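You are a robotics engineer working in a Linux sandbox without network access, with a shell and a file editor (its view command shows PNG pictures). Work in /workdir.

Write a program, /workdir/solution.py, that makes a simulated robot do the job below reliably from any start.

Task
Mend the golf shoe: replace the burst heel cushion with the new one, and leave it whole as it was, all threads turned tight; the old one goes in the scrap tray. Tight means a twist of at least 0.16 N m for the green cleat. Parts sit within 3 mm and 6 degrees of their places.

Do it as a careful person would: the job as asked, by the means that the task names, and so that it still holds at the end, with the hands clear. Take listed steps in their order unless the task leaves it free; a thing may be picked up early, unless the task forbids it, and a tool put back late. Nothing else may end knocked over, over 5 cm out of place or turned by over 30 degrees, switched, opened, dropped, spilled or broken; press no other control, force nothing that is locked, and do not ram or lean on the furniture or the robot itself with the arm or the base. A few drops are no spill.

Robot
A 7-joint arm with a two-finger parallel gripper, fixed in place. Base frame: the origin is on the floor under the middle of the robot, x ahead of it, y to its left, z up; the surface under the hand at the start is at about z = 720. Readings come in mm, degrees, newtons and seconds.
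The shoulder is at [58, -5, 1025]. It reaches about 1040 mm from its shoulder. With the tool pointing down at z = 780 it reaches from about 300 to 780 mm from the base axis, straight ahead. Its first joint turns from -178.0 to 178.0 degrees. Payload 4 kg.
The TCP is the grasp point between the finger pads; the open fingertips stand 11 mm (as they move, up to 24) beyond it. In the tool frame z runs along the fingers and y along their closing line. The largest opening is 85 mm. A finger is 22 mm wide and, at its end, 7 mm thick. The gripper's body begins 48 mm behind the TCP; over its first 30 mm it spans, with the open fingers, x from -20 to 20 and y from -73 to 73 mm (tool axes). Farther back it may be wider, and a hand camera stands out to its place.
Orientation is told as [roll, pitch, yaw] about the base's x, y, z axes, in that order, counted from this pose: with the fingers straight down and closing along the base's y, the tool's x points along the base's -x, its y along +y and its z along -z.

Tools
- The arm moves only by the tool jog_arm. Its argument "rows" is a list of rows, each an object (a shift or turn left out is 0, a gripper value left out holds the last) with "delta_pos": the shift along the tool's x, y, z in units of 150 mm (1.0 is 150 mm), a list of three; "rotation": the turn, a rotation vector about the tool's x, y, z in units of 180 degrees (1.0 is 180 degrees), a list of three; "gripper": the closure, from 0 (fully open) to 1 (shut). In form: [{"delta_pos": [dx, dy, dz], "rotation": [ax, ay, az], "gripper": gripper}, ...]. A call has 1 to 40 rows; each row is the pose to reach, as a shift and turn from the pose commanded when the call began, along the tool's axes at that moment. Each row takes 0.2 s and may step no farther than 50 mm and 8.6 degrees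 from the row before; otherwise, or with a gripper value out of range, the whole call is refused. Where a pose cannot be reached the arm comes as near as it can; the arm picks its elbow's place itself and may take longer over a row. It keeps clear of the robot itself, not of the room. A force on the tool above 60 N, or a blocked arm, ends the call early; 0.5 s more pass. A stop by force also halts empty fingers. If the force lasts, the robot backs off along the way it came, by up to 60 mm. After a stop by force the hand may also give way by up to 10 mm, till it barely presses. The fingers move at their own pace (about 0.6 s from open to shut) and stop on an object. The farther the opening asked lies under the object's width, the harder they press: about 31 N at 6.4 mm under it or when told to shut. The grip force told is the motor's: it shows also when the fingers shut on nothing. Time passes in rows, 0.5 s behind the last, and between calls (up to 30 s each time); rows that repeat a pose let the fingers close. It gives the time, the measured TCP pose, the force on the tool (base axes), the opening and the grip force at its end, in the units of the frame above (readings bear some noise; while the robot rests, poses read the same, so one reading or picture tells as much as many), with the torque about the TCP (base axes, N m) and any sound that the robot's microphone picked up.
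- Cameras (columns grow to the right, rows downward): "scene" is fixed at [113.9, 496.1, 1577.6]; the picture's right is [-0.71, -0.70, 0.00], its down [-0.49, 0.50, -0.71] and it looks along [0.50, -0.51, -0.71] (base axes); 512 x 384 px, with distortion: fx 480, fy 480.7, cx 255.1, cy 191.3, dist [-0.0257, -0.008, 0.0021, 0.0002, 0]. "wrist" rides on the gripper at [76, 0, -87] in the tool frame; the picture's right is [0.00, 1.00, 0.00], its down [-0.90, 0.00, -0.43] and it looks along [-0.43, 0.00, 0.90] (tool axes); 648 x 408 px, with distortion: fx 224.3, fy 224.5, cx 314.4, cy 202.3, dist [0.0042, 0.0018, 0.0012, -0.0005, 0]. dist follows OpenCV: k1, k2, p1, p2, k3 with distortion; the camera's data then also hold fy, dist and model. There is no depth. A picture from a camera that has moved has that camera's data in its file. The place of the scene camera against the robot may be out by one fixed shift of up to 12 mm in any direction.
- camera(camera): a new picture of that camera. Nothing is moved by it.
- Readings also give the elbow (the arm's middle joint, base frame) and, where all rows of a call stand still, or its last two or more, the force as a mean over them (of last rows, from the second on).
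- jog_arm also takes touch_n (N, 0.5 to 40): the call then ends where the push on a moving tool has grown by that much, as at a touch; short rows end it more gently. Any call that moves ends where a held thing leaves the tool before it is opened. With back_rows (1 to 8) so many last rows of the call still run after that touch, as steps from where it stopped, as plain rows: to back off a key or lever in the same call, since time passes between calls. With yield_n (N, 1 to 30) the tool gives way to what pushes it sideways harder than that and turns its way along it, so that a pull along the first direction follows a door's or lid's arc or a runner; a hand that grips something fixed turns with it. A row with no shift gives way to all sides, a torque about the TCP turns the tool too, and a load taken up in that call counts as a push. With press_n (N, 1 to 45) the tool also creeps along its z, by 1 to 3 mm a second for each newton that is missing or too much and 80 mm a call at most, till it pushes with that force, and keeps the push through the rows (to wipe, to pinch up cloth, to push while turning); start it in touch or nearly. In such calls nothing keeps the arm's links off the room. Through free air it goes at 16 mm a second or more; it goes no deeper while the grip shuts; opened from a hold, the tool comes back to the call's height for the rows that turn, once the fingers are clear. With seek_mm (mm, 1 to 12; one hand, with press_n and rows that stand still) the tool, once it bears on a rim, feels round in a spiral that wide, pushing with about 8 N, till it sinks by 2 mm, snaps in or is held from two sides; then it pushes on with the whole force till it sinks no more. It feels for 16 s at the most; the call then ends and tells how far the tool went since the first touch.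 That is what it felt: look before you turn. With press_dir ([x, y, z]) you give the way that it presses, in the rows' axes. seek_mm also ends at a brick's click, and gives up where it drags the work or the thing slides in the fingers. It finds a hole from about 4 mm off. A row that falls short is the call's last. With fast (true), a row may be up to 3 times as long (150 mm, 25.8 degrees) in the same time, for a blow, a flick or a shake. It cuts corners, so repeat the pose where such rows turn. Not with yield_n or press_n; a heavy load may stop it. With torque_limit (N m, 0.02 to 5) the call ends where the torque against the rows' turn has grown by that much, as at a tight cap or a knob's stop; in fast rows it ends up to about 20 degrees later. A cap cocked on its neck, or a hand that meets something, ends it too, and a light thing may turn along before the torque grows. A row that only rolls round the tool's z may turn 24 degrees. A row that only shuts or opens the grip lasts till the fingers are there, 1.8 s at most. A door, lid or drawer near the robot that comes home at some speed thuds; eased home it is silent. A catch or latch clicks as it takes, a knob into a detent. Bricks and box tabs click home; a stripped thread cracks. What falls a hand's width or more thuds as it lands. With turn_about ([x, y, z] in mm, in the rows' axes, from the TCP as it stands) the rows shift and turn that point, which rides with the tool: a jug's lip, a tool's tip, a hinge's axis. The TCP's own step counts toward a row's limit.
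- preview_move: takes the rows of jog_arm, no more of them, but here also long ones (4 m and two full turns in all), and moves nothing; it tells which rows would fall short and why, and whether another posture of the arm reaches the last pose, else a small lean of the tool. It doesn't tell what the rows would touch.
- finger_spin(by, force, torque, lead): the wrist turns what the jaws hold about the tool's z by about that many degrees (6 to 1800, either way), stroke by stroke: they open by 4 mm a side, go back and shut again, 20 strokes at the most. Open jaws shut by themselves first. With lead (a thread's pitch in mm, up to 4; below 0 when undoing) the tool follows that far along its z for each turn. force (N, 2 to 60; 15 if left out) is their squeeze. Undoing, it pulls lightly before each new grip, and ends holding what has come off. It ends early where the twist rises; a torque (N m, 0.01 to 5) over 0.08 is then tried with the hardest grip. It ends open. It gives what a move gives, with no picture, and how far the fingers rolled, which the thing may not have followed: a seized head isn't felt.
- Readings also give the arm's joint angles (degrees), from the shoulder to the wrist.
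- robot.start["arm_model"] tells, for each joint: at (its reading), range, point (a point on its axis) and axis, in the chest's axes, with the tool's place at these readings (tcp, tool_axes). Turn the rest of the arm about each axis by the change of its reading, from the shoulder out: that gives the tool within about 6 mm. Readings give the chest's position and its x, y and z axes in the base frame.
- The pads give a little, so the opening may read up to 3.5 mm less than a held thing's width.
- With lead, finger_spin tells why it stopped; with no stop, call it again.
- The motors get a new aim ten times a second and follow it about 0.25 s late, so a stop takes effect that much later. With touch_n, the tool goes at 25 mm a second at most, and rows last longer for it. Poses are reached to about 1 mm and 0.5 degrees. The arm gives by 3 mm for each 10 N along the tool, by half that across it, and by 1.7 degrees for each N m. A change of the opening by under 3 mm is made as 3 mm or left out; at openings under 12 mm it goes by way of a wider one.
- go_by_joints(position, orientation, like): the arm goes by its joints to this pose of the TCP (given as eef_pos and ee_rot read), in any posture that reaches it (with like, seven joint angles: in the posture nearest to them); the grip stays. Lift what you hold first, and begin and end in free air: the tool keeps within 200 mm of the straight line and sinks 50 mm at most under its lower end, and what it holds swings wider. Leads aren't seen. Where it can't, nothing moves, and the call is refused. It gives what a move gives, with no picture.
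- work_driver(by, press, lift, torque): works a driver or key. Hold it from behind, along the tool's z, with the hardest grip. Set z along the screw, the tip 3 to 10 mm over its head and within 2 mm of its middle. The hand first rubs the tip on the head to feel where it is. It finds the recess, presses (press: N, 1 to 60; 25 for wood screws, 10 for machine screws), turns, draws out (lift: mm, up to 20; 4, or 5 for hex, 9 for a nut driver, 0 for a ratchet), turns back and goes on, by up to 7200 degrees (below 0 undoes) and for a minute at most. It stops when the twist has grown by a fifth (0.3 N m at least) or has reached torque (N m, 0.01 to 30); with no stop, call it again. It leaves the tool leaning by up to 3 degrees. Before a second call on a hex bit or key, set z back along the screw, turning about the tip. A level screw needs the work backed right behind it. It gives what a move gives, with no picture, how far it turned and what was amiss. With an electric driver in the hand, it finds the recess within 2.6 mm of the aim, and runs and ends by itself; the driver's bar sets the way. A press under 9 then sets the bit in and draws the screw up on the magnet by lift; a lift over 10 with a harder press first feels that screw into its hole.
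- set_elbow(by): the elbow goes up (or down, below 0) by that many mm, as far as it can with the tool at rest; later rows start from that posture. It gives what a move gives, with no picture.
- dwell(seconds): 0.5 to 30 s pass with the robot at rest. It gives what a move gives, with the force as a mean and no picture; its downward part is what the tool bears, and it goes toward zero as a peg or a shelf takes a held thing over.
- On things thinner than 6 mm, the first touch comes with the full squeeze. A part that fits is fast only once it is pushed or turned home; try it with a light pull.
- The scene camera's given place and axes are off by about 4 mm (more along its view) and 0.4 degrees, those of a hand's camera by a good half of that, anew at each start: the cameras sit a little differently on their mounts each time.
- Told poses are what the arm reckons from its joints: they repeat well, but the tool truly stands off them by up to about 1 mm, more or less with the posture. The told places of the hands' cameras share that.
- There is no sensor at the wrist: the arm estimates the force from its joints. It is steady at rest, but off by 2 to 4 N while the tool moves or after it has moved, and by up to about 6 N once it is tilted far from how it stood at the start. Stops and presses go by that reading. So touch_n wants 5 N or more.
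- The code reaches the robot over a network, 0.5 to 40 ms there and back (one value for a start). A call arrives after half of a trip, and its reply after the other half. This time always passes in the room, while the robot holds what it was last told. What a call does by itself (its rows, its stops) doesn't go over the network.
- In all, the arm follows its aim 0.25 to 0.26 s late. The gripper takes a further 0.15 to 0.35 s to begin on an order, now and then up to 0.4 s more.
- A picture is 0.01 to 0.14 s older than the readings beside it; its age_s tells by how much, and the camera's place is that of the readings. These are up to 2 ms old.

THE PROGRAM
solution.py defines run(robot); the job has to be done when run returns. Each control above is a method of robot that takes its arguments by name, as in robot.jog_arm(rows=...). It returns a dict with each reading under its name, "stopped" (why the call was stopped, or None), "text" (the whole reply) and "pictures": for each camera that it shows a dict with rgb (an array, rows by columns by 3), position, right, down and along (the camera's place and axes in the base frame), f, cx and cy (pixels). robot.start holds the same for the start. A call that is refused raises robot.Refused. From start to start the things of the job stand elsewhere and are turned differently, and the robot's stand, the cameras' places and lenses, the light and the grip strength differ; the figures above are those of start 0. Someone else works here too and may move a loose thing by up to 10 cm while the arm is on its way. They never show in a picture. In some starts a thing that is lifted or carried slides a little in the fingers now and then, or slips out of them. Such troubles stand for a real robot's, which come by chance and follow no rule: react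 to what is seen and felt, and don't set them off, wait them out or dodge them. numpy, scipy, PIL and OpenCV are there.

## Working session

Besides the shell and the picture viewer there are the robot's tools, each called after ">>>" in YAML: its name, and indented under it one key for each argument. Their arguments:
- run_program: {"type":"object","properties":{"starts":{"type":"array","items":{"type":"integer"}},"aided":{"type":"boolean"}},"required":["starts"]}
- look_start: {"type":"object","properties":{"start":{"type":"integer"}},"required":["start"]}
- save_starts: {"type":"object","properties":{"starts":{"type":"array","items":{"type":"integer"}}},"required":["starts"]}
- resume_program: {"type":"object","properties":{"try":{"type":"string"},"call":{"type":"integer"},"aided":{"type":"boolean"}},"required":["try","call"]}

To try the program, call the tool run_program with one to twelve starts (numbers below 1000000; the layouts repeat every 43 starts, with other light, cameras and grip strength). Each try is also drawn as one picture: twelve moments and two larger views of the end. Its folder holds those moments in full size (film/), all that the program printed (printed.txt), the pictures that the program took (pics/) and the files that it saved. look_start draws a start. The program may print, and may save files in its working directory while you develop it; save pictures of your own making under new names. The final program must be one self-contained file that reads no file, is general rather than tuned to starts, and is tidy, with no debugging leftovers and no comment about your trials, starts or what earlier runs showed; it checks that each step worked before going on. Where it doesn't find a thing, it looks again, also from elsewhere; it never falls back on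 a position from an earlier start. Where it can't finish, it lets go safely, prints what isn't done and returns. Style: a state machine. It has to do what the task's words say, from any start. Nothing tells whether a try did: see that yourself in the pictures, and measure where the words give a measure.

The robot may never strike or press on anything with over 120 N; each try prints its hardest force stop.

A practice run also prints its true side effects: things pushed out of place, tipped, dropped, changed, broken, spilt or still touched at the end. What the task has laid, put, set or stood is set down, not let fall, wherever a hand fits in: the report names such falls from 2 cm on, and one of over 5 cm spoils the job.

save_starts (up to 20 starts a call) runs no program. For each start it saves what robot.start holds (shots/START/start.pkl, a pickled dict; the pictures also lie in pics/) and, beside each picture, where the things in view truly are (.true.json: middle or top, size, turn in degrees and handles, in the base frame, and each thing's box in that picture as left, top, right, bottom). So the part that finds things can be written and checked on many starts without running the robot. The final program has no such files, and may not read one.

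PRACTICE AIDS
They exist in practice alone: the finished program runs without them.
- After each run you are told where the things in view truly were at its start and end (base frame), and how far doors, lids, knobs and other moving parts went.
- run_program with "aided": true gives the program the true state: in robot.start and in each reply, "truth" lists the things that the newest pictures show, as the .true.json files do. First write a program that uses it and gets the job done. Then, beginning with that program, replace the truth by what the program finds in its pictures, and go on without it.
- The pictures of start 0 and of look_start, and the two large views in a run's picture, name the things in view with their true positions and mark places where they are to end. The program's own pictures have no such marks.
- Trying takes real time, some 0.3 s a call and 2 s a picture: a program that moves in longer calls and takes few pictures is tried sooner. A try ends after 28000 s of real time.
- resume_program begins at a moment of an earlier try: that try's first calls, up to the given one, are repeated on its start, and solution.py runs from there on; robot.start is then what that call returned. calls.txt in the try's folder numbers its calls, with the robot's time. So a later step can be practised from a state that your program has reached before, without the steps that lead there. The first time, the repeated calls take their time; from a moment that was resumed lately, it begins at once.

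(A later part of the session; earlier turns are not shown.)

>>> run_program:
  starts: [26,31,5,28,12,1,16,20,2,4,17,14]
  aided: true

```text
start 26: the program ran to its end; ended at 960 s after 414 calls; force stops 0; side effects: golf burst was dropped, not set down; picture: runs/025_start26/film.png
truly, at the start (base frame, mm): new cushion middle [412.0, -500.0, 738.0], turned -22.0 degrees; orange heel wedge middle [601.0, -366.0, 868.0], turned -135.0 degrees; grey shank plate middle [586.0, -382.0, 881.0], turned -135.0 degrees; black heel tread middle [601.0, -366.0, 882.0], turned -135.0 degrees; green cleat middle [504.0, -433.0, 882.0], turned -135.0 degrees; green cleat middle [531.0, -459.0, 882.0], turned -135.0 degrees; green cleat middle [487.0, -476.0, 882.0], turned -135.0 degrees; green cleat middle [622.0, -344.0, 892.0], turned -135.0 degrees; green cleat middle [578.0, -388.0, 892.0], turned -135.0 degrees; scrap tray top [784.0, -217.0, 734.0], turned -135.0 degrees
truly, at the end (base frame, mm): orange heel wedge middle [601.0, -367.0, 868.0], turned -135.0 degrees; grey shank plate middle [586.0, -382.0, 881.0], turned -135.0 degrees; black heel tread middle [601.0, -367.0, 882.0], turned -135.0 degrees; green cleat middle [504.0, -433.0, 882.0], turned -135.0 degrees; green cleat middle [531.0, -459.0, 882.0], turned -135.0 degrees; green cleat middle [487.0, -476.0, 882.0], turned -135.0 degrees; green cleat middle [622.0, -344.0, 892.0], turned -133.0 degrees; green cleat middle [578.0, -388.0, 892.0], turned -128.0 degrees; burst heel cushion middle [788.0, -246.0, 752.0], turned 96.0 degrees; scrap tray top [784.0, -218.0, 734.0], turned -135.0 degrees; golf shoe middle [554.0, -412.0, 813.0], turned -135.0 degrees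; golf shoe board middle [529.0, -387.0, 725.0], turned -135.0 degrees; scrap tray middle [784.0, -218.0, 742.0], turned -135.0 degrees; leaflet middle [541.0, -768.0, 853.0], turned -133.0 degrees
The burst cushion fell into the tray and could not be laid there anew.
The shoe is mended, and the burst cushion lies in the scrap tray.
find_shoe | uns par | uns par | loc app par | app scrap DROP recover loc app app drag loc app loc app topple loc app loc | loc app par recover loc app ins | app ins | app ins DROP recover loc app ins scr | app ins recover loc app ins scr | scr | scr | check_scrap | inspect | real 2116

start 31: the program ran to its end; ended at 902 s after 405 calls; force stops 0; side effects: golf burst was dropped, not set down; picture: runs/025_start31/film.png
truly, at the start (base frame, mm): new cushion middle [691.0, -475.0, 738.0], turned 113.0 degrees; orange heel wedge middle [684.0, -184.0, 868.0], turned -90.0 degrees; grey shank plate middle [684.0, -206.0, 881.0], turned -90.0 degrees; black heel tread middle [684.0, -184.0, 882.0], turned -90.0 degrees; green cleat middle [662.0, -300.0, 882.0], turned -90.0 degrees; green cleat middle [700.0, -300.0, 882.0], turned -90.0 degrees; green cleat middle [681.0, -342.0, 882.0], turned -90.0 degrees; green cleat middle [683.0, -154.0, 892.0], turned -90.0 degrees; green cleat middle [683.0, -216.0, 892.0], turned -90.0 degrees; scrap tray top [708.0, 50.0, 734.0], turned -90.0 degrees
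truly, at the end (base frame, mm): orange heel wedge middle [685.0, -185.0, 868.0], turned -90.0 degrees; grey shank plate middle [684.0, -207.0, 881.0], turned -90.0 degrees; black heel tread middle [685.0, -185.0, 882.0], turned -90.0 degrees; green cleat middle [662.0, -300.0, 882.0], turned -90.0 degrees; green cleat middle [700.0, -300.0, 882.0], turned -90.0 degrees; green cleat middle [681.0, -342.0, 882.0], turned -90.0 degrees; green cleat middle [683.0, -154.0, 892.0], turned -91.0 degrees; green cleat middle [683.0, -216.0, 892.0], turned -128.0 degrees; burst heel cushion middle [707.0, 47.0, 742.0], turned -90.0 degrees; scrap tray top [708.0, 50.0, 734.0], turned -90.0 degrees; golf shoe middle [683.0, -249.0, 813.0], turned -90.0 degrees; golf shoe board middle [648.0, -250.0, 725.0], turned -90.0 degrees; scrap tray middle [708.0, 50.0, 742.0], turned -90.0 degrees; leaflet middle [931.0, -550.0, 853.0], turned -88.0 degrees
The shoe is mended, and the burst cushion lies in the scrap tray.
find_shoe | uns par | uns par | loc app par | app scrap DROP recover loc app loc app scrap check_scrap | loc app par app ins | app ins | app ins scr | app ins DROP recover loc app par app recover loc app ins scr | scr | scr | check_scrap | inspect | real 1997

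start 5: the program ran to its end; ended at 868 s after 354 calls; force stops 0; side effects: golf burst was dropped, not set down; picture: runs/025_start5/film.png
truly, at the start (base frame, mm): new cushion middle [554.0, -215.0, 738.0], turned 7.0 degrees; orange heel wedge middle [634.0, 16.0, 868.0], turned -90.0 degrees; grey shank plate middle [634.0, -6.0, 881.0], turned -90.0 degrees; black heel tread middle [634.0, 16.0, 882.0], turned -90.0 degrees; green cleat middle [612.0, -100.0, 882.0], turned -90.0 degrees; green cleat middle [650.0, -100.0, 882.0], turned -90.0 degrees; green cleat middle [631.0, -142.0, 882.0], turned -90.0 degrees; green cleat middle [633.0, 46.0, 892.0], turned -90.0 degrees; green cleat middle [633.0, -16.0, 892.0], turned -90.0 degrees; scrap tray top [658.0, 250.0, 734.0], turned -90.0 degrees; golf shoe middle [633.0, -49.0, 813.0], turned -90.0 degrees
truly, at the end (base frame, mm): orange heel wedge middle [635.0, 15.0, 868.0], turned -91.0 degrees; grey shank plate middle [634.0, -6.0, 881.0], turned -91.0 degrees; black heel tread middle [634.0, 15.0, 882.0], turned -91.0 degrees; green cleat middle [612.0, -100.0, 882.0], turned -90.0 degrees; green cleat middle [650.0, -100.0, 882.0], turned -90.0 degrees; green cleat middle [631.0, -142.0, 882.0], turned -90.0 degrees; green cleat middle [633.0, 46.0, 892.0], turned -75.0 degrees; green cleat middle [633.0, -16.0, 892.0], turned -73.0 degrees; burst heel cushion middle [638.0, 270.0, 742.0], turned 162.0 degrees; scrap tray top [658.0, 250.0, 734.0], turned -90.0 degrees; golf shoe middle [633.0, -49.0, 813.0], turned -90.0 degrees; golf shoe board middle [598.0, -50.0, 725.0], turned -90.0 degrees; scrap tray middle [658.0, 250.0, 742.0], turned -90.0 degrees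; leaflet middle [886.0, -353.0, 853.0], turned -91.0 degrees
The burst cushion fell into the tray and could not be laid there anew.
The shoe is mended, and the burst cushion lies in the scrap tray.
find_shoe | uns par | uns par | loc app par | app scrap DROP recover loc app drag loc app drag loc app drag loc app app drag loc | loc app par app ins | app ins DROP recover loc app ins | app ins scr | app ins scr | scr | scr | check_scrap | inspect | real 2076

start 28: the program ran to its end; ended at 875 s after 364 calls; force stops 0; side effects: none; picture: runs/025_start28/film.png
truly, at the start (base frame, mm): new cushion middle [653.0, -9.0, 738.0], turned -178.0 degrees; orange heel wedge middle [634.0, 216.0, 868.0], turned -90.0 degrees; grey shank plate middle [634.0, 194.0, 881.0], turned -90.0 degrees; black heel tread middle [634.0, 216.0, 882.0], turned -90.0 degrees; green cleat middle [612.0, 100.0, 882.0], turned -90.0 degrees; green cleat middle [650.0, 100.0, 882.0], turned -90.0 degrees; green cleat middle [631.0, 58.0, 882.0], turned -90.0 degrees; green cleat middle [633.0, 246.0, 892.0], turned -90.0 degrees; green cleat middle [633.0, 184.0, 892.0], turned -90.0 degrees; scrap tray top [658.0, 450.0, 734.0], turned -90.0 degrees
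truly, at the end (base frame, mm): orange heel wedge middle [635.0, 215.0, 868.0], turned -90.0 degrees; grey shank plate middle [635.0, 193.0, 881.0], turned -90.0 degrees; black heel tread middle [635.0, 215.0, 882.0], turned -90.0 degrees; green cleat middle [612.0, 100.0, 882.0], turned -90.0 degrees; green cleat middle [650.0, 100.0, 882.0], turned -90.0 degrees; green cleat middle [631.0, 58.0, 882.0], turned -90.0 degrees; green cleat middle [633.0, 246.0, 892.0], turned -87.0 degrees; green cleat middle [633.0, 184.0, 892.0], turned -83.0 degrees; burst heel cushion middle [658.0, 452.0, 742.0], turned -89.0 degrees; scrap tray top [658.0, 450.0, 734.0], turned -90.0 degrees; golf shoe middle [633.0, 151.0, 813.0], turned -90.0 degrees; golf shoe board middle [598.0, 150.0, 725.0], turned -90.0 degrees; scrap tray middle [658.0, 450.0, 742.0], turned -90.0 degrees; leaflet middle [872.0, -152.0, 853.0], turned -88.0 degrees
The shoe is mended, and the burst cushion lies in the scrap tray.
find_shoe | uns par | uns par DROP recover loc app par | loc app par | app scrap DROP recover loc app loc app scrap check_scrap | loc app par app ins | app ins | app ins scr | app ins scr | scr | scr | check_scrap | inspect | real 2020

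start 12: the program ran to its end; ended at 844 s after 358 calls; force stops 0; side effects: none; picture: runs/025_start12/film.png
truly, at the start (base frame, mm): new cushion middle [582.0, -325.0, 738.0], turned 177.0 degrees; orange heel wedge middle [634.0, -84.0, 868.0], turned -90.0 degrees; grey shank plate middle [634.0, -106.0, 881.0], turned -90.0 degrees; black heel tread middle [634.0, -84.0, 882.0], turned -90.0 degrees; green cleat middle [612.0, -200.0, 882.0], turned -90.0 degrees; green cleat middle [650.0, -200.0, 882.0], turned -90.0 degrees; green cleat middle [631.0, -242.0, 882.0], turned -90.0 degrees; green cleat middle [633.0, -54.0, 892.0], turned -90.0 degrees; green cleat middle [633.0, -116.0, 892.0], turned -90.0 degrees; scrap tray top [658.0, 150.0, 734.0], turned -90.0 degrees; golf shoe middle [633.0, -149.0, 813.0], turned -90.0 degrees
truly, at the end (base frame, mm): orange heel wedge middle [634.0, -85.0, 868.0], turned -90.0 degrees; grey shank plate middle [634.0, -107.0, 881.0], turned -90.0 degrees; black heel tread middle [634.0, -85.0, 882.0], turned -90.0 degrees; green cleat middle [612.0, -200.0, 882.0], turned -90.0 degrees; green cleat middle [650.0, -200.0, 882.0], turned -90.0 degrees; green cleat middle [631.0, -242.0, 882.0], turned -90.0 degrees; green cleat middle [633.0, -54.0, 892.0], turned -86.0 degrees; green cleat middle [633.0, -116.0, 892.0], turned -128.0 degrees; burst heel cushion middle [657.0, 150.0, 742.0], turned 90.0 degrees; scrap tray top [658.0, 150.0, 734.0], turned -90.0 degrees; golf shoe middle [633.0, -149.0, 813.0], turned -90.0 degrees; golf shoe board middle [598.0, -150.0, 725.0], turned -90.0 degrees; scrap tray middle [658.0, 150.0, 742.0], turned -90.0 degrees; leaflet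 middle [878.0, -448.0, 853.0], turned -90.0 degrees
The shoe is mended, and the burst cushion lies in the scrap tray.
find_shoe | uns par | uns par | loc app par | app scrap DROP recover loc app scrap check_scrap | loc app par par app ins | app ins | app ins scr | app ins DROP recover loc app ins scr | scr | scr | check_scrap | inspect | real 1946

start 1: the program ran to its end; ended at 1238 s after 618 calls; force stops 0; side effects: none; picture: runs/025_start1/film.png
truly, at the start (base frame, mm): new cushion middle [609.0, -248.0, 738.0], turned 176.0 degrees; orange heel wedge middle [634.0, 16.0, 868.0], turned -90.0 degrees; grey shank plate middle [634.0, -6.0, 881.0], turned -90.0 degrees; black heel tread middle [634.0, 16.0, 882.0], turned -90.0 degrees; green cleat middle [612.0, -100.0, 882.0], turned -90.0 degrees; green cleat middle [650.0, -100.0, 882.0], turned -90.0 degrees; green cleat middle [631.0, -142.0, 882.0], turned -90.0 degrees; green cleat middle [633.0, 46.0, 892.0], turned -90.0 degrees; green cleat middle [633.0, -16.0, 892.0], turned -90.0 degrees; scrap tray top [658.0, 250.0, 734.0], turned -90.0 degrees
truly, at the end (base frame, mm): orange heel wedge middle [635.0, 15.0, 868.0], turned -90.0 degrees; grey shank plate middle [635.0, -7.0, 881.0], turned -90.0 degrees; black heel tread middle [634.0, 15.0, 882.0], turned -91.0 degrees; green cleat middle [612.0, -100.0, 882.0], turned -90.0 degrees; green cleat middle [650.0, -100.0, 882.0], turned -90.0 degrees; green cleat middle [631.0, -142.0, 882.0], turned -90.0 degrees; green cleat middle [633.0, 46.0, 892.0], turned -84.0 degrees; green cleat middle [633.0, -16.0, 892.0], turned -84.0 degrees; burst heel cushion middle [658.0, 251.0, 742.0], turned -90.0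 degrees; scrap tray top [658.0, 250.0, 734.0], turned -90.0 degrees; golf shoe middle [633.0, -49.0, 813.0], turned -90.0 degrees; golf shoe board middle [598.0, -50.0, 725.0], turned -90.0 degrees; scrap tray middle [658.0, 250.0, 742.0], turned -90.0 degrees; leaflet middle [865.0, -339.0, 853.0], turned -91.0 degrees
The shoe is mended, and the burst cushion lies in the scrap tray.
find_shoe | uns par | uns par | loc app par DROP recover loc app | app scrap check_scrap | loc app ins | app loc app app loc app loc app loc app app loc split loc app par app | loc app par app | loc app drag loc app drag loc app drag loc app drag loc app | app par app ins | app ins | app ins | app ins scr | app ins scr | scr | scr | check_scrap | inspect | real 2523

start 16: the program ran to its end; ended at 1057 s after 536 calls; force stops 0; side effects: none; picture: runs/025_start16/film.png
truly, at the start (base frame, mm): new cushion middle [575.0, -242.0, 738.0], turned -122.0 degrees; orange heel wedge middle [634.0, 16.0, 868.0], turned -90.0 degrees; grey shank plate middle [634.0, -6.0, 881.0], turned -90.0 degrees; black heel tread middle [634.0, 16.0, 882.0], turned -90.0 degrees; green cleat middle [612.0, -100.0, 882.0], turned -90.0 degrees; green cleat middle [650.0, -100.0, 882.0], turned -90.0 degrees; green cleat middle [631.0, -142.0, 882.0], turned -90.0 degrees; green cleat middle [633.0, 46.0, 892.0], turned -90.0 degrees; green cleat middle [633.0, -16.0, 892.0], turned -90.0 degrees; scrap tray top [658.0, 250.0, 734.0], turned -90.0 degrees; golf shoe middle [633.0, -49.0, 813.0], turned -90.0 degrees
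truly, at the end (base frame, mm): orange heel wedge middle [634.0, 16.0, 868.0], turned -90.0 degrees; grey shank plate middle [634.0, -7.0, 881.0], turned -90.0 degrees; black heel tread middle [634.0, 15.0, 882.0], turned -90.0 degrees; green cleat middle [612.0, -100.0, 882.0], turned -90.0 degrees; green cleat middle [650.0, -100.0, 882.0], turned -90.0 degrees; green cleat middle [631.0, -142.0, 882.0], turned -90.0 degrees; green cleat middle [633.0, 46.0, 892.0], turned -78.0 degrees; green cleat middle [633.0, -16.0, 892.0], turned -76.0 degrees; burst heel cushion middle [659.0, 251.0, 742.0], turned -89.0 degrees; scrap tray top [658.0, 250.0, 734.0], turned -90.0 degrees; golf shoe middle [633.0, -49.0, 813.0], turned -90.0 degrees; golf shoe board middle [598.0, -50.0, 725.0], turned -90.0 degrees; scrap tray middle [658.0, 250.0, 742.0], turned -90.0 degrees; leaflet middle [868.0, -345.0, 853.0], turned -92.0 degrees
The shoe is mended, and the burst cushion lies in the scrap tray.
find_shoe | uns par DROP recover loc app par | uns par | loc app recover loc app par | app scrap DROP recover loc app scrap check_scrap | loc app par app ins | app ins DROP recover loc split loc app par par app | loc app par app | loc app | app ins | app ins | app ins | app ins scr | app ins scr | scr | scr | check_scrap | inspect | real 2430

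start 20: the program ran to its end; ended at 604 s after 265 calls; force stops 0; side effects: golf shank on the floor; golf tread on the floor; picture: runs/025_start20/film.png
truly, at the start (base frame, mm): new cushion middle [637.0, -353.0, 738.0], turned -176.0 degrees; orange heel wedge middle [634.0, -84.0, 868.0], turned -90.0 degrees; grey shank plate middle [634.0, -106.0, 881.0], turned -90.0 degrees; black heel tread middle [634.0, -84.0, 882.0], turned -90.0 degrees; green cleat middle [612.0, -200.0, 882.0], turned -90.0 degrees; green cleat middle [650.0, -200.0, 882.0], turned -90.0 degrees; green cleat middle [631.0, -242.0, 882.0], turned -90.0 degrees; green cleat middle [633.0, -54.0, 892.0], turned -90.0 degrees; green cleat middle [633.0, -116.0, 892.0], turned -90.0 degrees; scrap tray top [658.0, 150.0, 734.0], turned -90.0 degrees
truly, at the end (base frame, mm): new cushion middle [637.0, -353.0, 738.0], turned -176.0 degrees; orange heel wedge middle [535.0, -81.0, 738.0], turned -103.0 degrees; green cleat middle [612.0, -200.0, 882.0], turned -90.0 degrees; green cleat middle [650.0, -200.0, 882.0], turned -90.0 degrees; green cleat middle [631.0, -242.0, 882.0], turned -90.0 degrees; green cleat middle [505.0, 123.0, 736.0], turned -45.0 degrees; green cleat middle [504.0, -32.0, 736.0], turned -90.0 degrees; burst heel cushion middle [633.0, -85.0, 864.0], turned -90.0 degrees; scrap tray top [658.0, 150.0, 734.0], turned -90.0 degrees; golf shoe middle [633.0, -149.0, 813.0], turned -90.0 degrees; golf shoe board middle [598.0, -150.0, 725.0], turned -90.0 degrees; scrap tray middle [658.0, 150.0, 742.0], turned -90.0 degrees; leaflet middle [877.0, -451.0, 853.0], turned -92.0 degrees
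Stopped: the heel tread is not to be found.
Not done: set aside the heel tread.
Not done: set aside the shank plate.
Not done: set aside the heel wedge.
Not done: scrap the burst cushion.
Not done: fit the new cushion.
Not done: fit the heel wedge.
Not done: fit the shank plate.
Not done: fit the heel tread.
Not done: fit the front heel cleat.
Not done: fit the rear heel cleat.
Not done: tighten the front heel cleat.
Not done: tighten the rear heel cleat.
Not done: look in the tray for the burst cushion.
Not done: look over the heel's three layers.
find_shoe | uns par | uns par | loc app par DROP recover loc split loc topple loc topple loc topple loc topple loc topple real 1236

start 2: the program ran to its end; ended at 1028 s after 447 calls; force stops 0; side effects: golf burst was dropped, not set down; picture: runs/025_start2/film.png
truly, at the start (base frame, mm): new cushion middle [726.0, -102.0, 738.0], turned -54.0 degrees; orange heel wedge middle [684.0, 166.0, 868.0], turned -90.0 degrees; grey shank plate middle [684.0, 144.0, 881.0], turned -90.0 degrees; black heel tread middle [684.0, 166.0, 882.0], turned -90.0 degrees; green cleat middle [662.0, 50.0, 882.0], turned -90.0 degrees; green cleat middle [700.0, 50.0, 882.0], turned -90.0 degrees; green cleat middle [681.0, 8.0, 882.0], turned -90.0 degrees; green cleat middle [683.0, 196.0, 892.0], turned -90.0 degrees; green cleat middle [683.0, 134.0, 892.0], turned -90.0 degrees; scrap tray top [708.0, 400.0, 734.0], turned -90.0 degrees
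truly, at the end (base frame, mm): orange heel wedge middle [684.0, 165.0, 868.0], turned -90.0 degrees; grey shank plate middle [684.0, 144.0, 881.0], turned -90.0 degrees; black heel tread middle [684.0, 165.0, 882.0], turned -90.0 degrees; green cleat middle [662.0, 50.0, 882.0], turned -90.0 degrees; green cleat middle [700.0, 50.0, 882.0], turned -90.0 degrees; green cleat middle [681.0, 8.0, 882.0], turned -90.0 degrees; green cleat middle [683.0, 196.0, 892.0], turned -91.0 degrees; green cleat middle [683.0, 134.0, 892.0], turned -32.0 degrees; burst heel cushion middle [689.0, 382.0, 742.0], turned -154.0 degrees; scrap tray top [708.0, 400.0, 734.0], turned -90.0 degrees; golf shoe middle [683.0, 101.0, 813.0], turned -90.0 degrees; golf shoe board middle [648.0, 100.0, 725.0], turned -90.0 degrees; scrap tray middle [708.0, 400.0, 742.0], turned -90.0 degrees; leaflet middle [913.0, -201.0, 853.0], turned -90.0 degrees
The burst cushion fell into the tray and could not be laid there anew.
The shoe is mended, and the burst cushion lies in the scrap tray.
find_shoe | uns par | uns par DROP recover loc app par | loc app par | app scrap DROP recover loc app drag loc app app drag loc app drag loc app drag loc | loc app par app ins | app ins | app ins scr | app loc app par app ins scr | scr | scr | check_scrap | inspect | real 2271

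start 4: the program ran to its end; ended at 847 s after 359 calls; force stops 0; side effects: none; picture: runs/025_start4/film.png
truly, at the start (base frame, mm): new cushion middle [669.0, -54.0, 738.0], turned -132.0 degrees; orange heel wedge middle [684.0, 166.0, 868.0], turned -90.0 degrees; grey shank plate middle [684.0, 144.0, 881.0], turned -90.0 degrees; black heel tread middle [684.0, 166.0, 882.0], turned -90.0 degrees; green cleat middle [662.0, 50.0, 882.0], turned -90.0 degrees; green cleat middle [700.0, 50.0, 882.0], turned -90.0 degrees; green cleat middle [681.0, 8.0, 882.0], turned -90.0 degrees; green cleat middle [683.0, 196.0, 892.0], turned -90.0 degrees; green cleat middle [683.0, 134.0, 892.0], turned -90.0 degrees; scrap tray top [708.0, 400.0, 734.0], turned -90.0 degrees
truly, at the end (base frame, mm): orange heel wedge middle [685.0, 165.0, 868.0], turned -90.0 degrees; grey shank plate middle [684.0, 144.0, 881.0], turned -90.0 degrees; black heel tread middle [685.0, 165.0, 882.0], turned -90.0 degrees; green cleat middle [662.0, 50.0, 882.0], turned -90.0 degrees; green cleat middle [700.0, 50.0, 882.0], turned -90.0 degrees; green cleat middle [681.0, 8.0, 882.0], turned -90.0 degrees; green cleat middle [683.0, 196.0, 892.0], turned -94.0 degrees; green cleat middle [683.0, 134.0, 892.0], turned -90.0 degrees; burst heel cushion middle [710.0, 404.0, 742.0], turned 1.0 degrees; scrap tray top [708.0, 400.0, 734.0], turned -90.0 degrees; golf shoe middle [683.0, 101.0, 813.0], turned -90.0 degrees; golf shoe board middle [648.0, 100.0, 725.0], turned -90.0 degrees; scrap tray middle [708.0, 400.0, 742.0], turned -90.0 degrees; leaflet middle [939.0, -200.0, 853.0], turned -89.0 degrees
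The shoe is mended, and the burst cushion lies in the scrap tray.
find_shoe | uns par DROP recover loc app par | uns par | loc app par | app scrap DROP recover loc app scrap check_scrap | loc app par DROP recover loc app par app ins | app ins | app ins scr | app ins scr | scr | scr | check_scrap | inspect | real 1944

start 17: the program ran to its end; ended at 1123 s after 697 calls; force stops 0; side effects: none; picture: runs/025_start17/film.png
truly, at the start (base frame, mm): new cushion middle [675.0, 30.0, 738.0], turned 68.0 degrees; orange heel wedge middle [684.0, 266.0, 868.0], turned -90.0 degrees; grey shank plate middle [684.0, 244.0, 881.0], turned -90.0 degrees; black heel tread middle [684.0, 266.0, 882.0], turned -90.0 degrees; green cleat middle [662.0, 150.0, 882.0], turned -90.0 degrees; green cleat middle [700.0, 150.0, 882.0], turned -90.0 degrees; green cleat middle [681.0, 108.0, 882.0], turned -90.0 degrees; green cleat middle [683.0, 296.0, 892.0], turned -90.0 degrees; green cleat middle [683.0, 234.0, 892.0], turned -90.0 degrees; scrap tray top [708.0, 500.0, 734.0], turned -90.0 degrees
truly, at the end (base frame, mm): orange heel wedge middle [684.0, 266.0, 868.0], turned -90.0 degrees; grey shank plate middle [543.0, 131.0, 734.0], turned -99.0 degrees; black heel tread middle [614.0, 413.0, 734.0], turned -90.0 degrees; green cleat middle [662.0, 150.0, 882.0], turned -90.0 degrees; green cleat middle [700.0, 150.0, 882.0], turned -90.0 degrees; green cleat middle [681.0, 108.0, 882.0], turned -90.0 degrees; green cleat middle [554.0, 317.0, 736.0], turned -45.0 degrees; green cleat middle [553.0, 257.0, 736.0], turned -45.0 degrees; burst heel cushion middle [709.0, 503.0, 742.0], turned 30.0 degrees; scrap tray top [708.0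, 500.0, 734.0], turned -90.0 degrees; golf shoe middle [683.0, 201.0, 813.0], turned -90.0 degrees; golf shoe board middle [648.0, 200.0, 725.0], turned -90.0 degrees; leaflet middle [921.0, -56.0, 853.0], turned -88.0 degrees
Stopped: no headway in the state 'approach'.
Not done: fit the shank plate.
Not done: fit the heel tread.
Not done: fit the front heel cleat.
Not done: fit the rear heel cleat.
Not done: tighten the front heel cleat.
Not done: tighten the rear heel cleat.
Not done: look in the tray for the burst cushion.
Not done: look over the heel's three layers.
find_shoe | uns par | uns par | loc app par DROP recover loc split loc app loc app par app par app | loc app par app | loc app | app scrap check_scrap | loc app par app par recover loc app ins | app par app ins | app ins par app loc app ins par app loc app ins par app loc app ins par app ins par app ins par app ins par app par recover loc app loc app loc app loc real 2085

start 14: the program ran to its end; ended at 1577 s after 848 calls; force stops 0; side effects: golf burst was dropped, not set down; picture: runs/025_start14/film.png
truly, at the start (base frame, mm): new cushion middle [704.0, -121.0, 738.0], turned -58.0 degrees; orange heel wedge middle [634.0, 116.0, 868.0], turned -90.0 degrees; grey shank plate middle [634.0, 94.0, 881.0], turned -90.0 degrees; black heel tread middle [634.0, 116.0, 882.0], turned -90.0 degrees; green cleat middle [612.0, 0.0, 882.0], turned -90.0 degrees; green cleat middle [650.0, 0.0, 882.0], turned -90.0 degrees; green cleat middle [631.0, -42.0, 882.0], turned -90.0 degrees; green cleat middle [633.0, 146.0, 892.0], turned -90.0 degrees; green cleat middle [633.0, 84.0, 892.0], turned -90.0 degrees; scrap tray top [658.0, 350.0, 734.0], turned -90.0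 degrees
truly, at the end (base frame, mm): orange heel wedge middle [634.0, 115.0, 868.0], turned -90.0 degrees; grey shank plate middle [634.0, 93.0, 881.0], turned -90.0 degrees; black heel tread middle [634.0, 115.0, 882.0], turned -90.0 degrees; green cleat middle [612.0, 0.0, 882.0], turned -90.0 degrees; green cleat middle [650.0, 0.0, 882.0], turned -90.0 degrees; green cleat middle [631.0, -42.0, 882.0], turned -90.0 degrees; green cleat middle [605.0, 51.0, 867.0], turned -2.0 degrees; green cleat middle [633.0, 84.0, 892.0], turned -80.0 degrees; burst heel cushion middle [658.0, 351.0, 742.0], turned -90.0 degrees; scrap tray top [658.0, 350.0, 734.0], turned -90.0 degrees; golf shoe middle [633.0, 51.0, 813.0], turned -90.0 degrees; golf shoe board middle [598.0, 50.0, 725.0], turned -90.0 degrees; scrap tray middle [658.0, 350.0, 742.0], turned -90.0 degrees; leaflet middle [880.0, -191.0, 853.0], turned -93.0 degrees
Stopped: no headway in the state 'approach'.
Not done: fit the rear heel cleat.
Not done: tighten the front heel cleat.
Not done: tighten the rear heel cleat.
Not done: look in the tray for the burst cushion.
Not done: look over the heel's three layers.
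find_shoe | uns par | uns par | loc app par | app scrap DROP recover loc app scrap check_scrap | loc app par DROP recover loc app app drag loc app loc app topple drag loc app app loc app app topple drag loc app par app ins | app ins | app ins scr | app ins DROP recover loc app loc app loc app loc app loc app loc app loc app loc app loc app loc app loc app loc app loc app loc real 3127
```

```bash
cd /workdir; for s in 31 14 28; do echo "#### $s"; awk '/STAGED DROP \[.scrap/{c=1} /== check_scrap/{c=0} c==1' runs/025_start$s/log.txt | grep -E "STAGED|T burst|== (grasp|scrap)|touch_n|n2 U|thud|r4 n1" | sed 's/  */ /g' | cut -c1-170 | uniq | tail -13; done
```

```text
#### 31
 spot r25 n2 U None
== grasp the burst cushion (call 119, real 833)
121 348s jog 6 {'touch_n': 6.0} [709.1 52. 763.7] [ 0.1 -0.1 174.3] F [ 0.9 2.5 -0.1] w 46.2 0.0 q37 8 -6 
 spot r4 n1 A None
 T burst heel cushion [-237.2 22.5 -118.4] -92.0 0
 spot r25 n2 U None
== grasp the burst cushion (call 133, real 855)
135 364s jog 6 {'touch_n': 6.0} [709.2 57. 760.7] [ 0.1 10.4 88.5] F [0.2 1.4 0.1] w 46.2 0.0 q37 27 -92 
 spot r4 n1 A [-239.25 23.12 -130.99 -15.55 -0.83 176.52] sup 0.68 seen 1.00
138 368s jog 9 {'touch_n': 15} [708.9 56.7 803. ] [ 0.1 10.4 88.5] F [-0.1 1.3 0.1] w 32.6 34.3 q37 28 -92 
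== scrap the burst cushion (call 138, real 864)
144 376s jog 7 {'touch_n': 6.0} [707.1 44.5 769.5] [ 0. -5.1 89.5] F [0. 2.1 0.4] w 32.6 34.6 q37 21 -78 
146 377s jog 5 {'touch_n': 6.0} [707.4 44.3 766.3] [ 0. -5.1 89.5] F [0.3 2.5 1. ] w 32.6 34.5 q37 21 -78 stopped in row 4: TOUCH
#### 14
STAGED DROP ['scrap', 'burst', 'z60'] [-235.83 23.44 60. ]
103 332s jog 7 [656.5 352.1 805. ] [ 0. -0.1 90.4] F [2.1 0.8 1.3] w 56.3 0.1 q37 19 -114 heard: thud
 T burst heel cushion [-254. 24.7 -118.4] -89.0 0
 spot r25 n2 U [-255.26 24.01 -127.27 0. -0. -178.67] sup 0.62 seen 0.85
== grasp the burst cushion (call 119, real 900)
121 358s jog 5 {'touch_n': 6.0} [657.7 371.6 764.4] [-0.2 0. 91.2] F [0.7 0.6 1.5] w 46.4 0.0 q37 19 -114 
 spot r4 n1 A [-258.25 23.51 -129.45 17.55 -1.16 -178.7 ] sup 0.71 seen 1.00
124 362s jog 9 {'touch_n': 15} [656.5 372.2 805.3] [-0.1 0. 91.3] F [ 2.4 -0.8 -1.5] w 32.3 42.2 q37 19 -115 
== scrap the burst cushion (call 124, real 910)
130 371s jog 7 {'touch_n': 6.0} [656.4 344.2 769.5] [ -0.1 -15. 90.1] F [ 0.1 -0.3 0.9] w 32.3 41.4 q37 11 -100 
132 372s jog 5 {'touch_n': 6.0} [657. 344.5 768.4] [ -0.1 -15. 90. ] F [-0.9 0.5 0.2] w 32.3 41.8 q37 11 -100 stopped in row 3: TOUCH
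#### 28
STAGED DROP ['scrap', 'burst', 'z-30'] [-237.27 20.89 -30. ]
 T burst heel cushion [-237. 24. -118.6] -13.0 0
 spot r25 n2 U None
 T burst heel cushion [-237.1 23.7 -118.6] -13.0 0
 spot r25 n2 U [-238.88 19.44 -136.07 -0. -0. 77.39] sup 0.70 seen 0.82
== grasp the burst cushion (call 152, real 911)
154 397s jog 6 {'touch_n': 6.0} [654.1 454. 761.4] [ 0. 10. 165.3] F [0.6 1. 0.8] w 46.4 0.0 q37 18 -53 
 spot r4 n1 A [-237.99 22.7 -128.27 12.17 -8.9 75.81] sup 0.62 seen 1.00
157 401s jog 9 {'touch_n': 15} [654.4 453.3 803. ] [ 0. 10. 164.8] F [ 0.5 0.4 -0.9] w 32.8 31.9 q37 18 -53 
== scrap the burst cushion (call 157, real 920)
163 413s jog 7 {'touch_n': 6.0} [658.9 444.6 771.5] [-0.2 -9.9 90. ] F [-1.1 1.7 1.2] w 32.8 32.0 q37 19 -116 
165 415s jog 5 {'touch_n': 6.0} [658.6 444.8 769. ] [-0.2 -9.9 90. ] F [-0.3 0.3 1.8] w 32.8 31.6 q37 19 -116 stopped in row 4: TOUCH
```

```bash
cd /workdir && awk '/== insert the shank/{c=1} c==1' runs/025_start17/log.txt | grep -E "T grey|== |see_hold|n2 U|n2 A|r4 n1" | grep -v -E "== (lift|deliver)" | sed 's/  */ /g; s/ (call/ (/; s/, real [0-9]*//' | cut -c1-120 | uniq | head -42; echo ...;  tail -32 runs/025_start17/log.txt | grep -E "T grey|== |spot" | cut -c1-150
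```

```text
== insert the shank plate ( 393)
 see_hold True [-63.42 -0.12 -30.27 -0. -0.11 -0.54]
 see_hold False [-63.42 -0.12 -30.27 -0. -0.11 -0.54]
== park the shank plate ( 401)
 see_hold False [-63.42 -0.12 -30.27 -0. -0.11 -0.54]
== approach the shank plate ( 410)
 spot r25 n2 U None
 spot r25 n2 A None
== locate the shank plate ( 417)
 T grey shank plate [ 202.1 -130.6 -124. ] 90.0 0
 spot r25 n2 A [ 224.09 -129.92 -127.21 -0.18 -1.06 0.39] sup 0.90 seen 1.00
== approach the shank plate ( 425)
 spot r25 n2 U [ 223.95 -130.2 -129.85 -0. -0. 0.11] sup 0.88 seen 0.89
 spot r25 n2 A [ 224.06 -130.17 -130.03 -0.33 0.63 0.15] sup 0.90 seen 0.89
== grasp the shank plate ( 431)
 spot r4 n1 A [ 224.03 -129.93 -129.9 -0.29 0.8 0.38] sup 0.63 seen 0.86
== insert the shank plate ( 436)
 see_hold True [-64.2 -0.26 -30.2 -0. -0.11 -0.67]
 see_hold False [-64.2 -0.26 -30.2 -0. -0.11 -0.67]
== park the shank plate ( 444)
 see_hold False [-64.2 -0.26 -30.2 -0. -0.11 -0.67]
== approach the shank plate ( 453)
 spot r25 n2 U None
 spot r25 n2 A None
== locate the shank plate ( 460)
 T grey shank plate [ 202.1 -131. -124. ] 91.0 0
 spot r25 n2 A [ 224.91 -129.46 -127.02 0.53 -1.06 0.77] sup 0.88 seen 1.00
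== approach the shank plate ( 465)
 spot r25 n2 U [ 223.58 -129.79 -129.17 -0. -0. 0.72] sup 0.94 seen 0.88
 spot r25 n2 A [ 223.67 -129.77 -129.29 -0.45 0.47 0.76] sup 0.93 seen 0.88
== grasp the shank plate ( 471)
 spot r4 n1 A [ 223.94 -130.06 -129.86 0.08 0.02 0.67] sup 0.66 seen 0.84
== insert the shank plate ( 476)
 see_hold False [-63.84 0. -29.64 0. 0.1 0.27]
== park the shank plate ( 481)
 see_hold False [-63.84 0. -29.64 0. 0.1 0.27]
== approach the shank plate ( 488)
 spot r25 n2 U None
 spot r25 n2 A None
== locate the shank plate ( 495)
 T grey shank plate [ 203. -130.2 -124. ] 90.0 0
 spot r25 n2 A [ 224. -129.44 -128.12 0.7 -0.84 -0.36] sup 0.95 seen 1.00
...
== grasp the shank plate (call 683, real 2061)
      spot r4 n1 A [ 113.18 -136.47 -125.23   -4.9     5.68  167.74] sup 0.54 seen 0.82
== locate the shank plate (call 688, real 2067)
        T grey shank plate [ 134.1 -139.6 -126. ] -99.0 175
      spot r260 n1 A [ 112.95 -136.28 -126.39   -6.     -1.83  170.57] sup 0.77 seen 1.00
      spot r260 n1 A [ 113.49 -136.31 -122.69  -10.33   -1.96  170.68] sup 0.80 seen 1.00
      spot r25 n2 A [ 113.33 -136.2  -123.7    -9.86   -1.    170.62] sup 0.79 seen 1.00
```

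```bash
cd /workdir && wc -l src/*.py && ls && ls runs | tail -30 && cat src/a_base.py
```

```text
  104 src/a_base.py
  236 src/b_vision.py
  206 src/c_shapes.py
  164 src/d_arm.py
  275 src/e_bench.py
  240 src/f_worker.py
  367 src/g_job.py
 1592 total
bak
dev
mont.py
pics
runs
shots
solution.py
src
start0
tab.py
022_start28
022_start3
022_start31
022_start5
022_start7
023_start3
024_start1
024_start10
024_start12
024_start14
024_start16
024_start20
024_start26
024_start28
024_start3
024_start31
024_start5
024_start7
025_start1
025_start12
025_start14
025_start16
025_start17
025_start2
025_start20
025_start26
025_start28
025_start31
025_start4
025_start5
"""Replace the burst heel cushion of a golf shoe.

The job is a state machine (class Job).  Things are located with the wrist camera, by
fitting their outlines to the edges in its pictures.  Units are mm, degrees and newtons.
A pose is a 4 x 4 matrix.  The shoe's frame lies on the heel seat midway between the two
studs, with x toward the toe; a part's frame lies in the middle of its underside.
"""
import contextlib
import itertools
import math
from collections import Counter, namedtuple
from dataclasses import dataclass
from typing import Callable

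import cv2
import numpy as np
from scipy.interpolate import PchipInterpolator
from scipy.optimize import least_squares
from scipy.spatial.transform import Rotation


class Trouble(Exception):
    """A step cannot be finished."""


class Blocked(Exception):
    """The arm has met something, or could not reach its pose."""


class Lost(Exception):
    """The thing that was held has left the fingers."""


# ---------------------------------------------------------------- poses

def pose(position=(0, 0, 0), yaw=0.0):
    """An upright frame at this position, turned by yaw."""
    return twist([*position, 0, 0, yaw])


def twist(step):
    """The pose given by a shift and a rotation vector."""
    frame = np.eye(4)
    frame[:3, :3] = Rotation.from_rotvec(step[3:], degrees=True).as_matrix()
    frame[:3, 3] = step[:3]
    return frame


def untwist(frame):
    return np.r_[frame[:3, 3], Rotation.from_matrix(frame[:3, :3]).as_rotvec(degrees=True)]


def inverse(frame):
    return np.linalg.inv(frame)


def apply(frame, points):
    return np.asarray(points, float) @ frame[:3, :3].T + frame[:3, 3]


def raised(frame, height):
    return pose((0, 0, height)) @ frame


def wrap(angle, period=360.0):
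    return (angle + period / 2) % period - period / 2


def heading(frame):
    """The direction of a frame's x axis, seen from above."""
    return math.degrees(math.atan2(frame[1, 0], frame[0, 0]))


def slant(frame):
    """The angle between a frame's z axis and the vertical."""
    return math.degrees(math.acos(min(1.0, abs(frame[2, 2]))))


def level(frame):
    """The upright frame with the same place and heading."""
    return pose(frame[:3, 3], heading(frame))


def apart(first, second):
    """The distance between two frames, seen from above."""
    return float(np.linalg.norm(first[:2, 3] - second[:2, 3]))


DOWN = np.diag([-1.0, 1.0, -1.0, 1.0])


def hand_pose(position, yaw, lean=0.0):
    """The tool pointing down; a positive lean moves the wrist toward the camera's side."""
    return pose(position, yaw) @ DOWN @ twist([0, 0, 0, 0, -lean, 0])


def hand_yaw(tool):
    return math.degrees(math.atan2(-tool[0, 1], tool[1, 1]))


def fingertip(width):
    """How far the fingertips stand beyond the TCP at this opening."""
    return math.sqrt(57.15 ** 2 - max(width / 2 - 5, 0) ** 2) - 32.3
```

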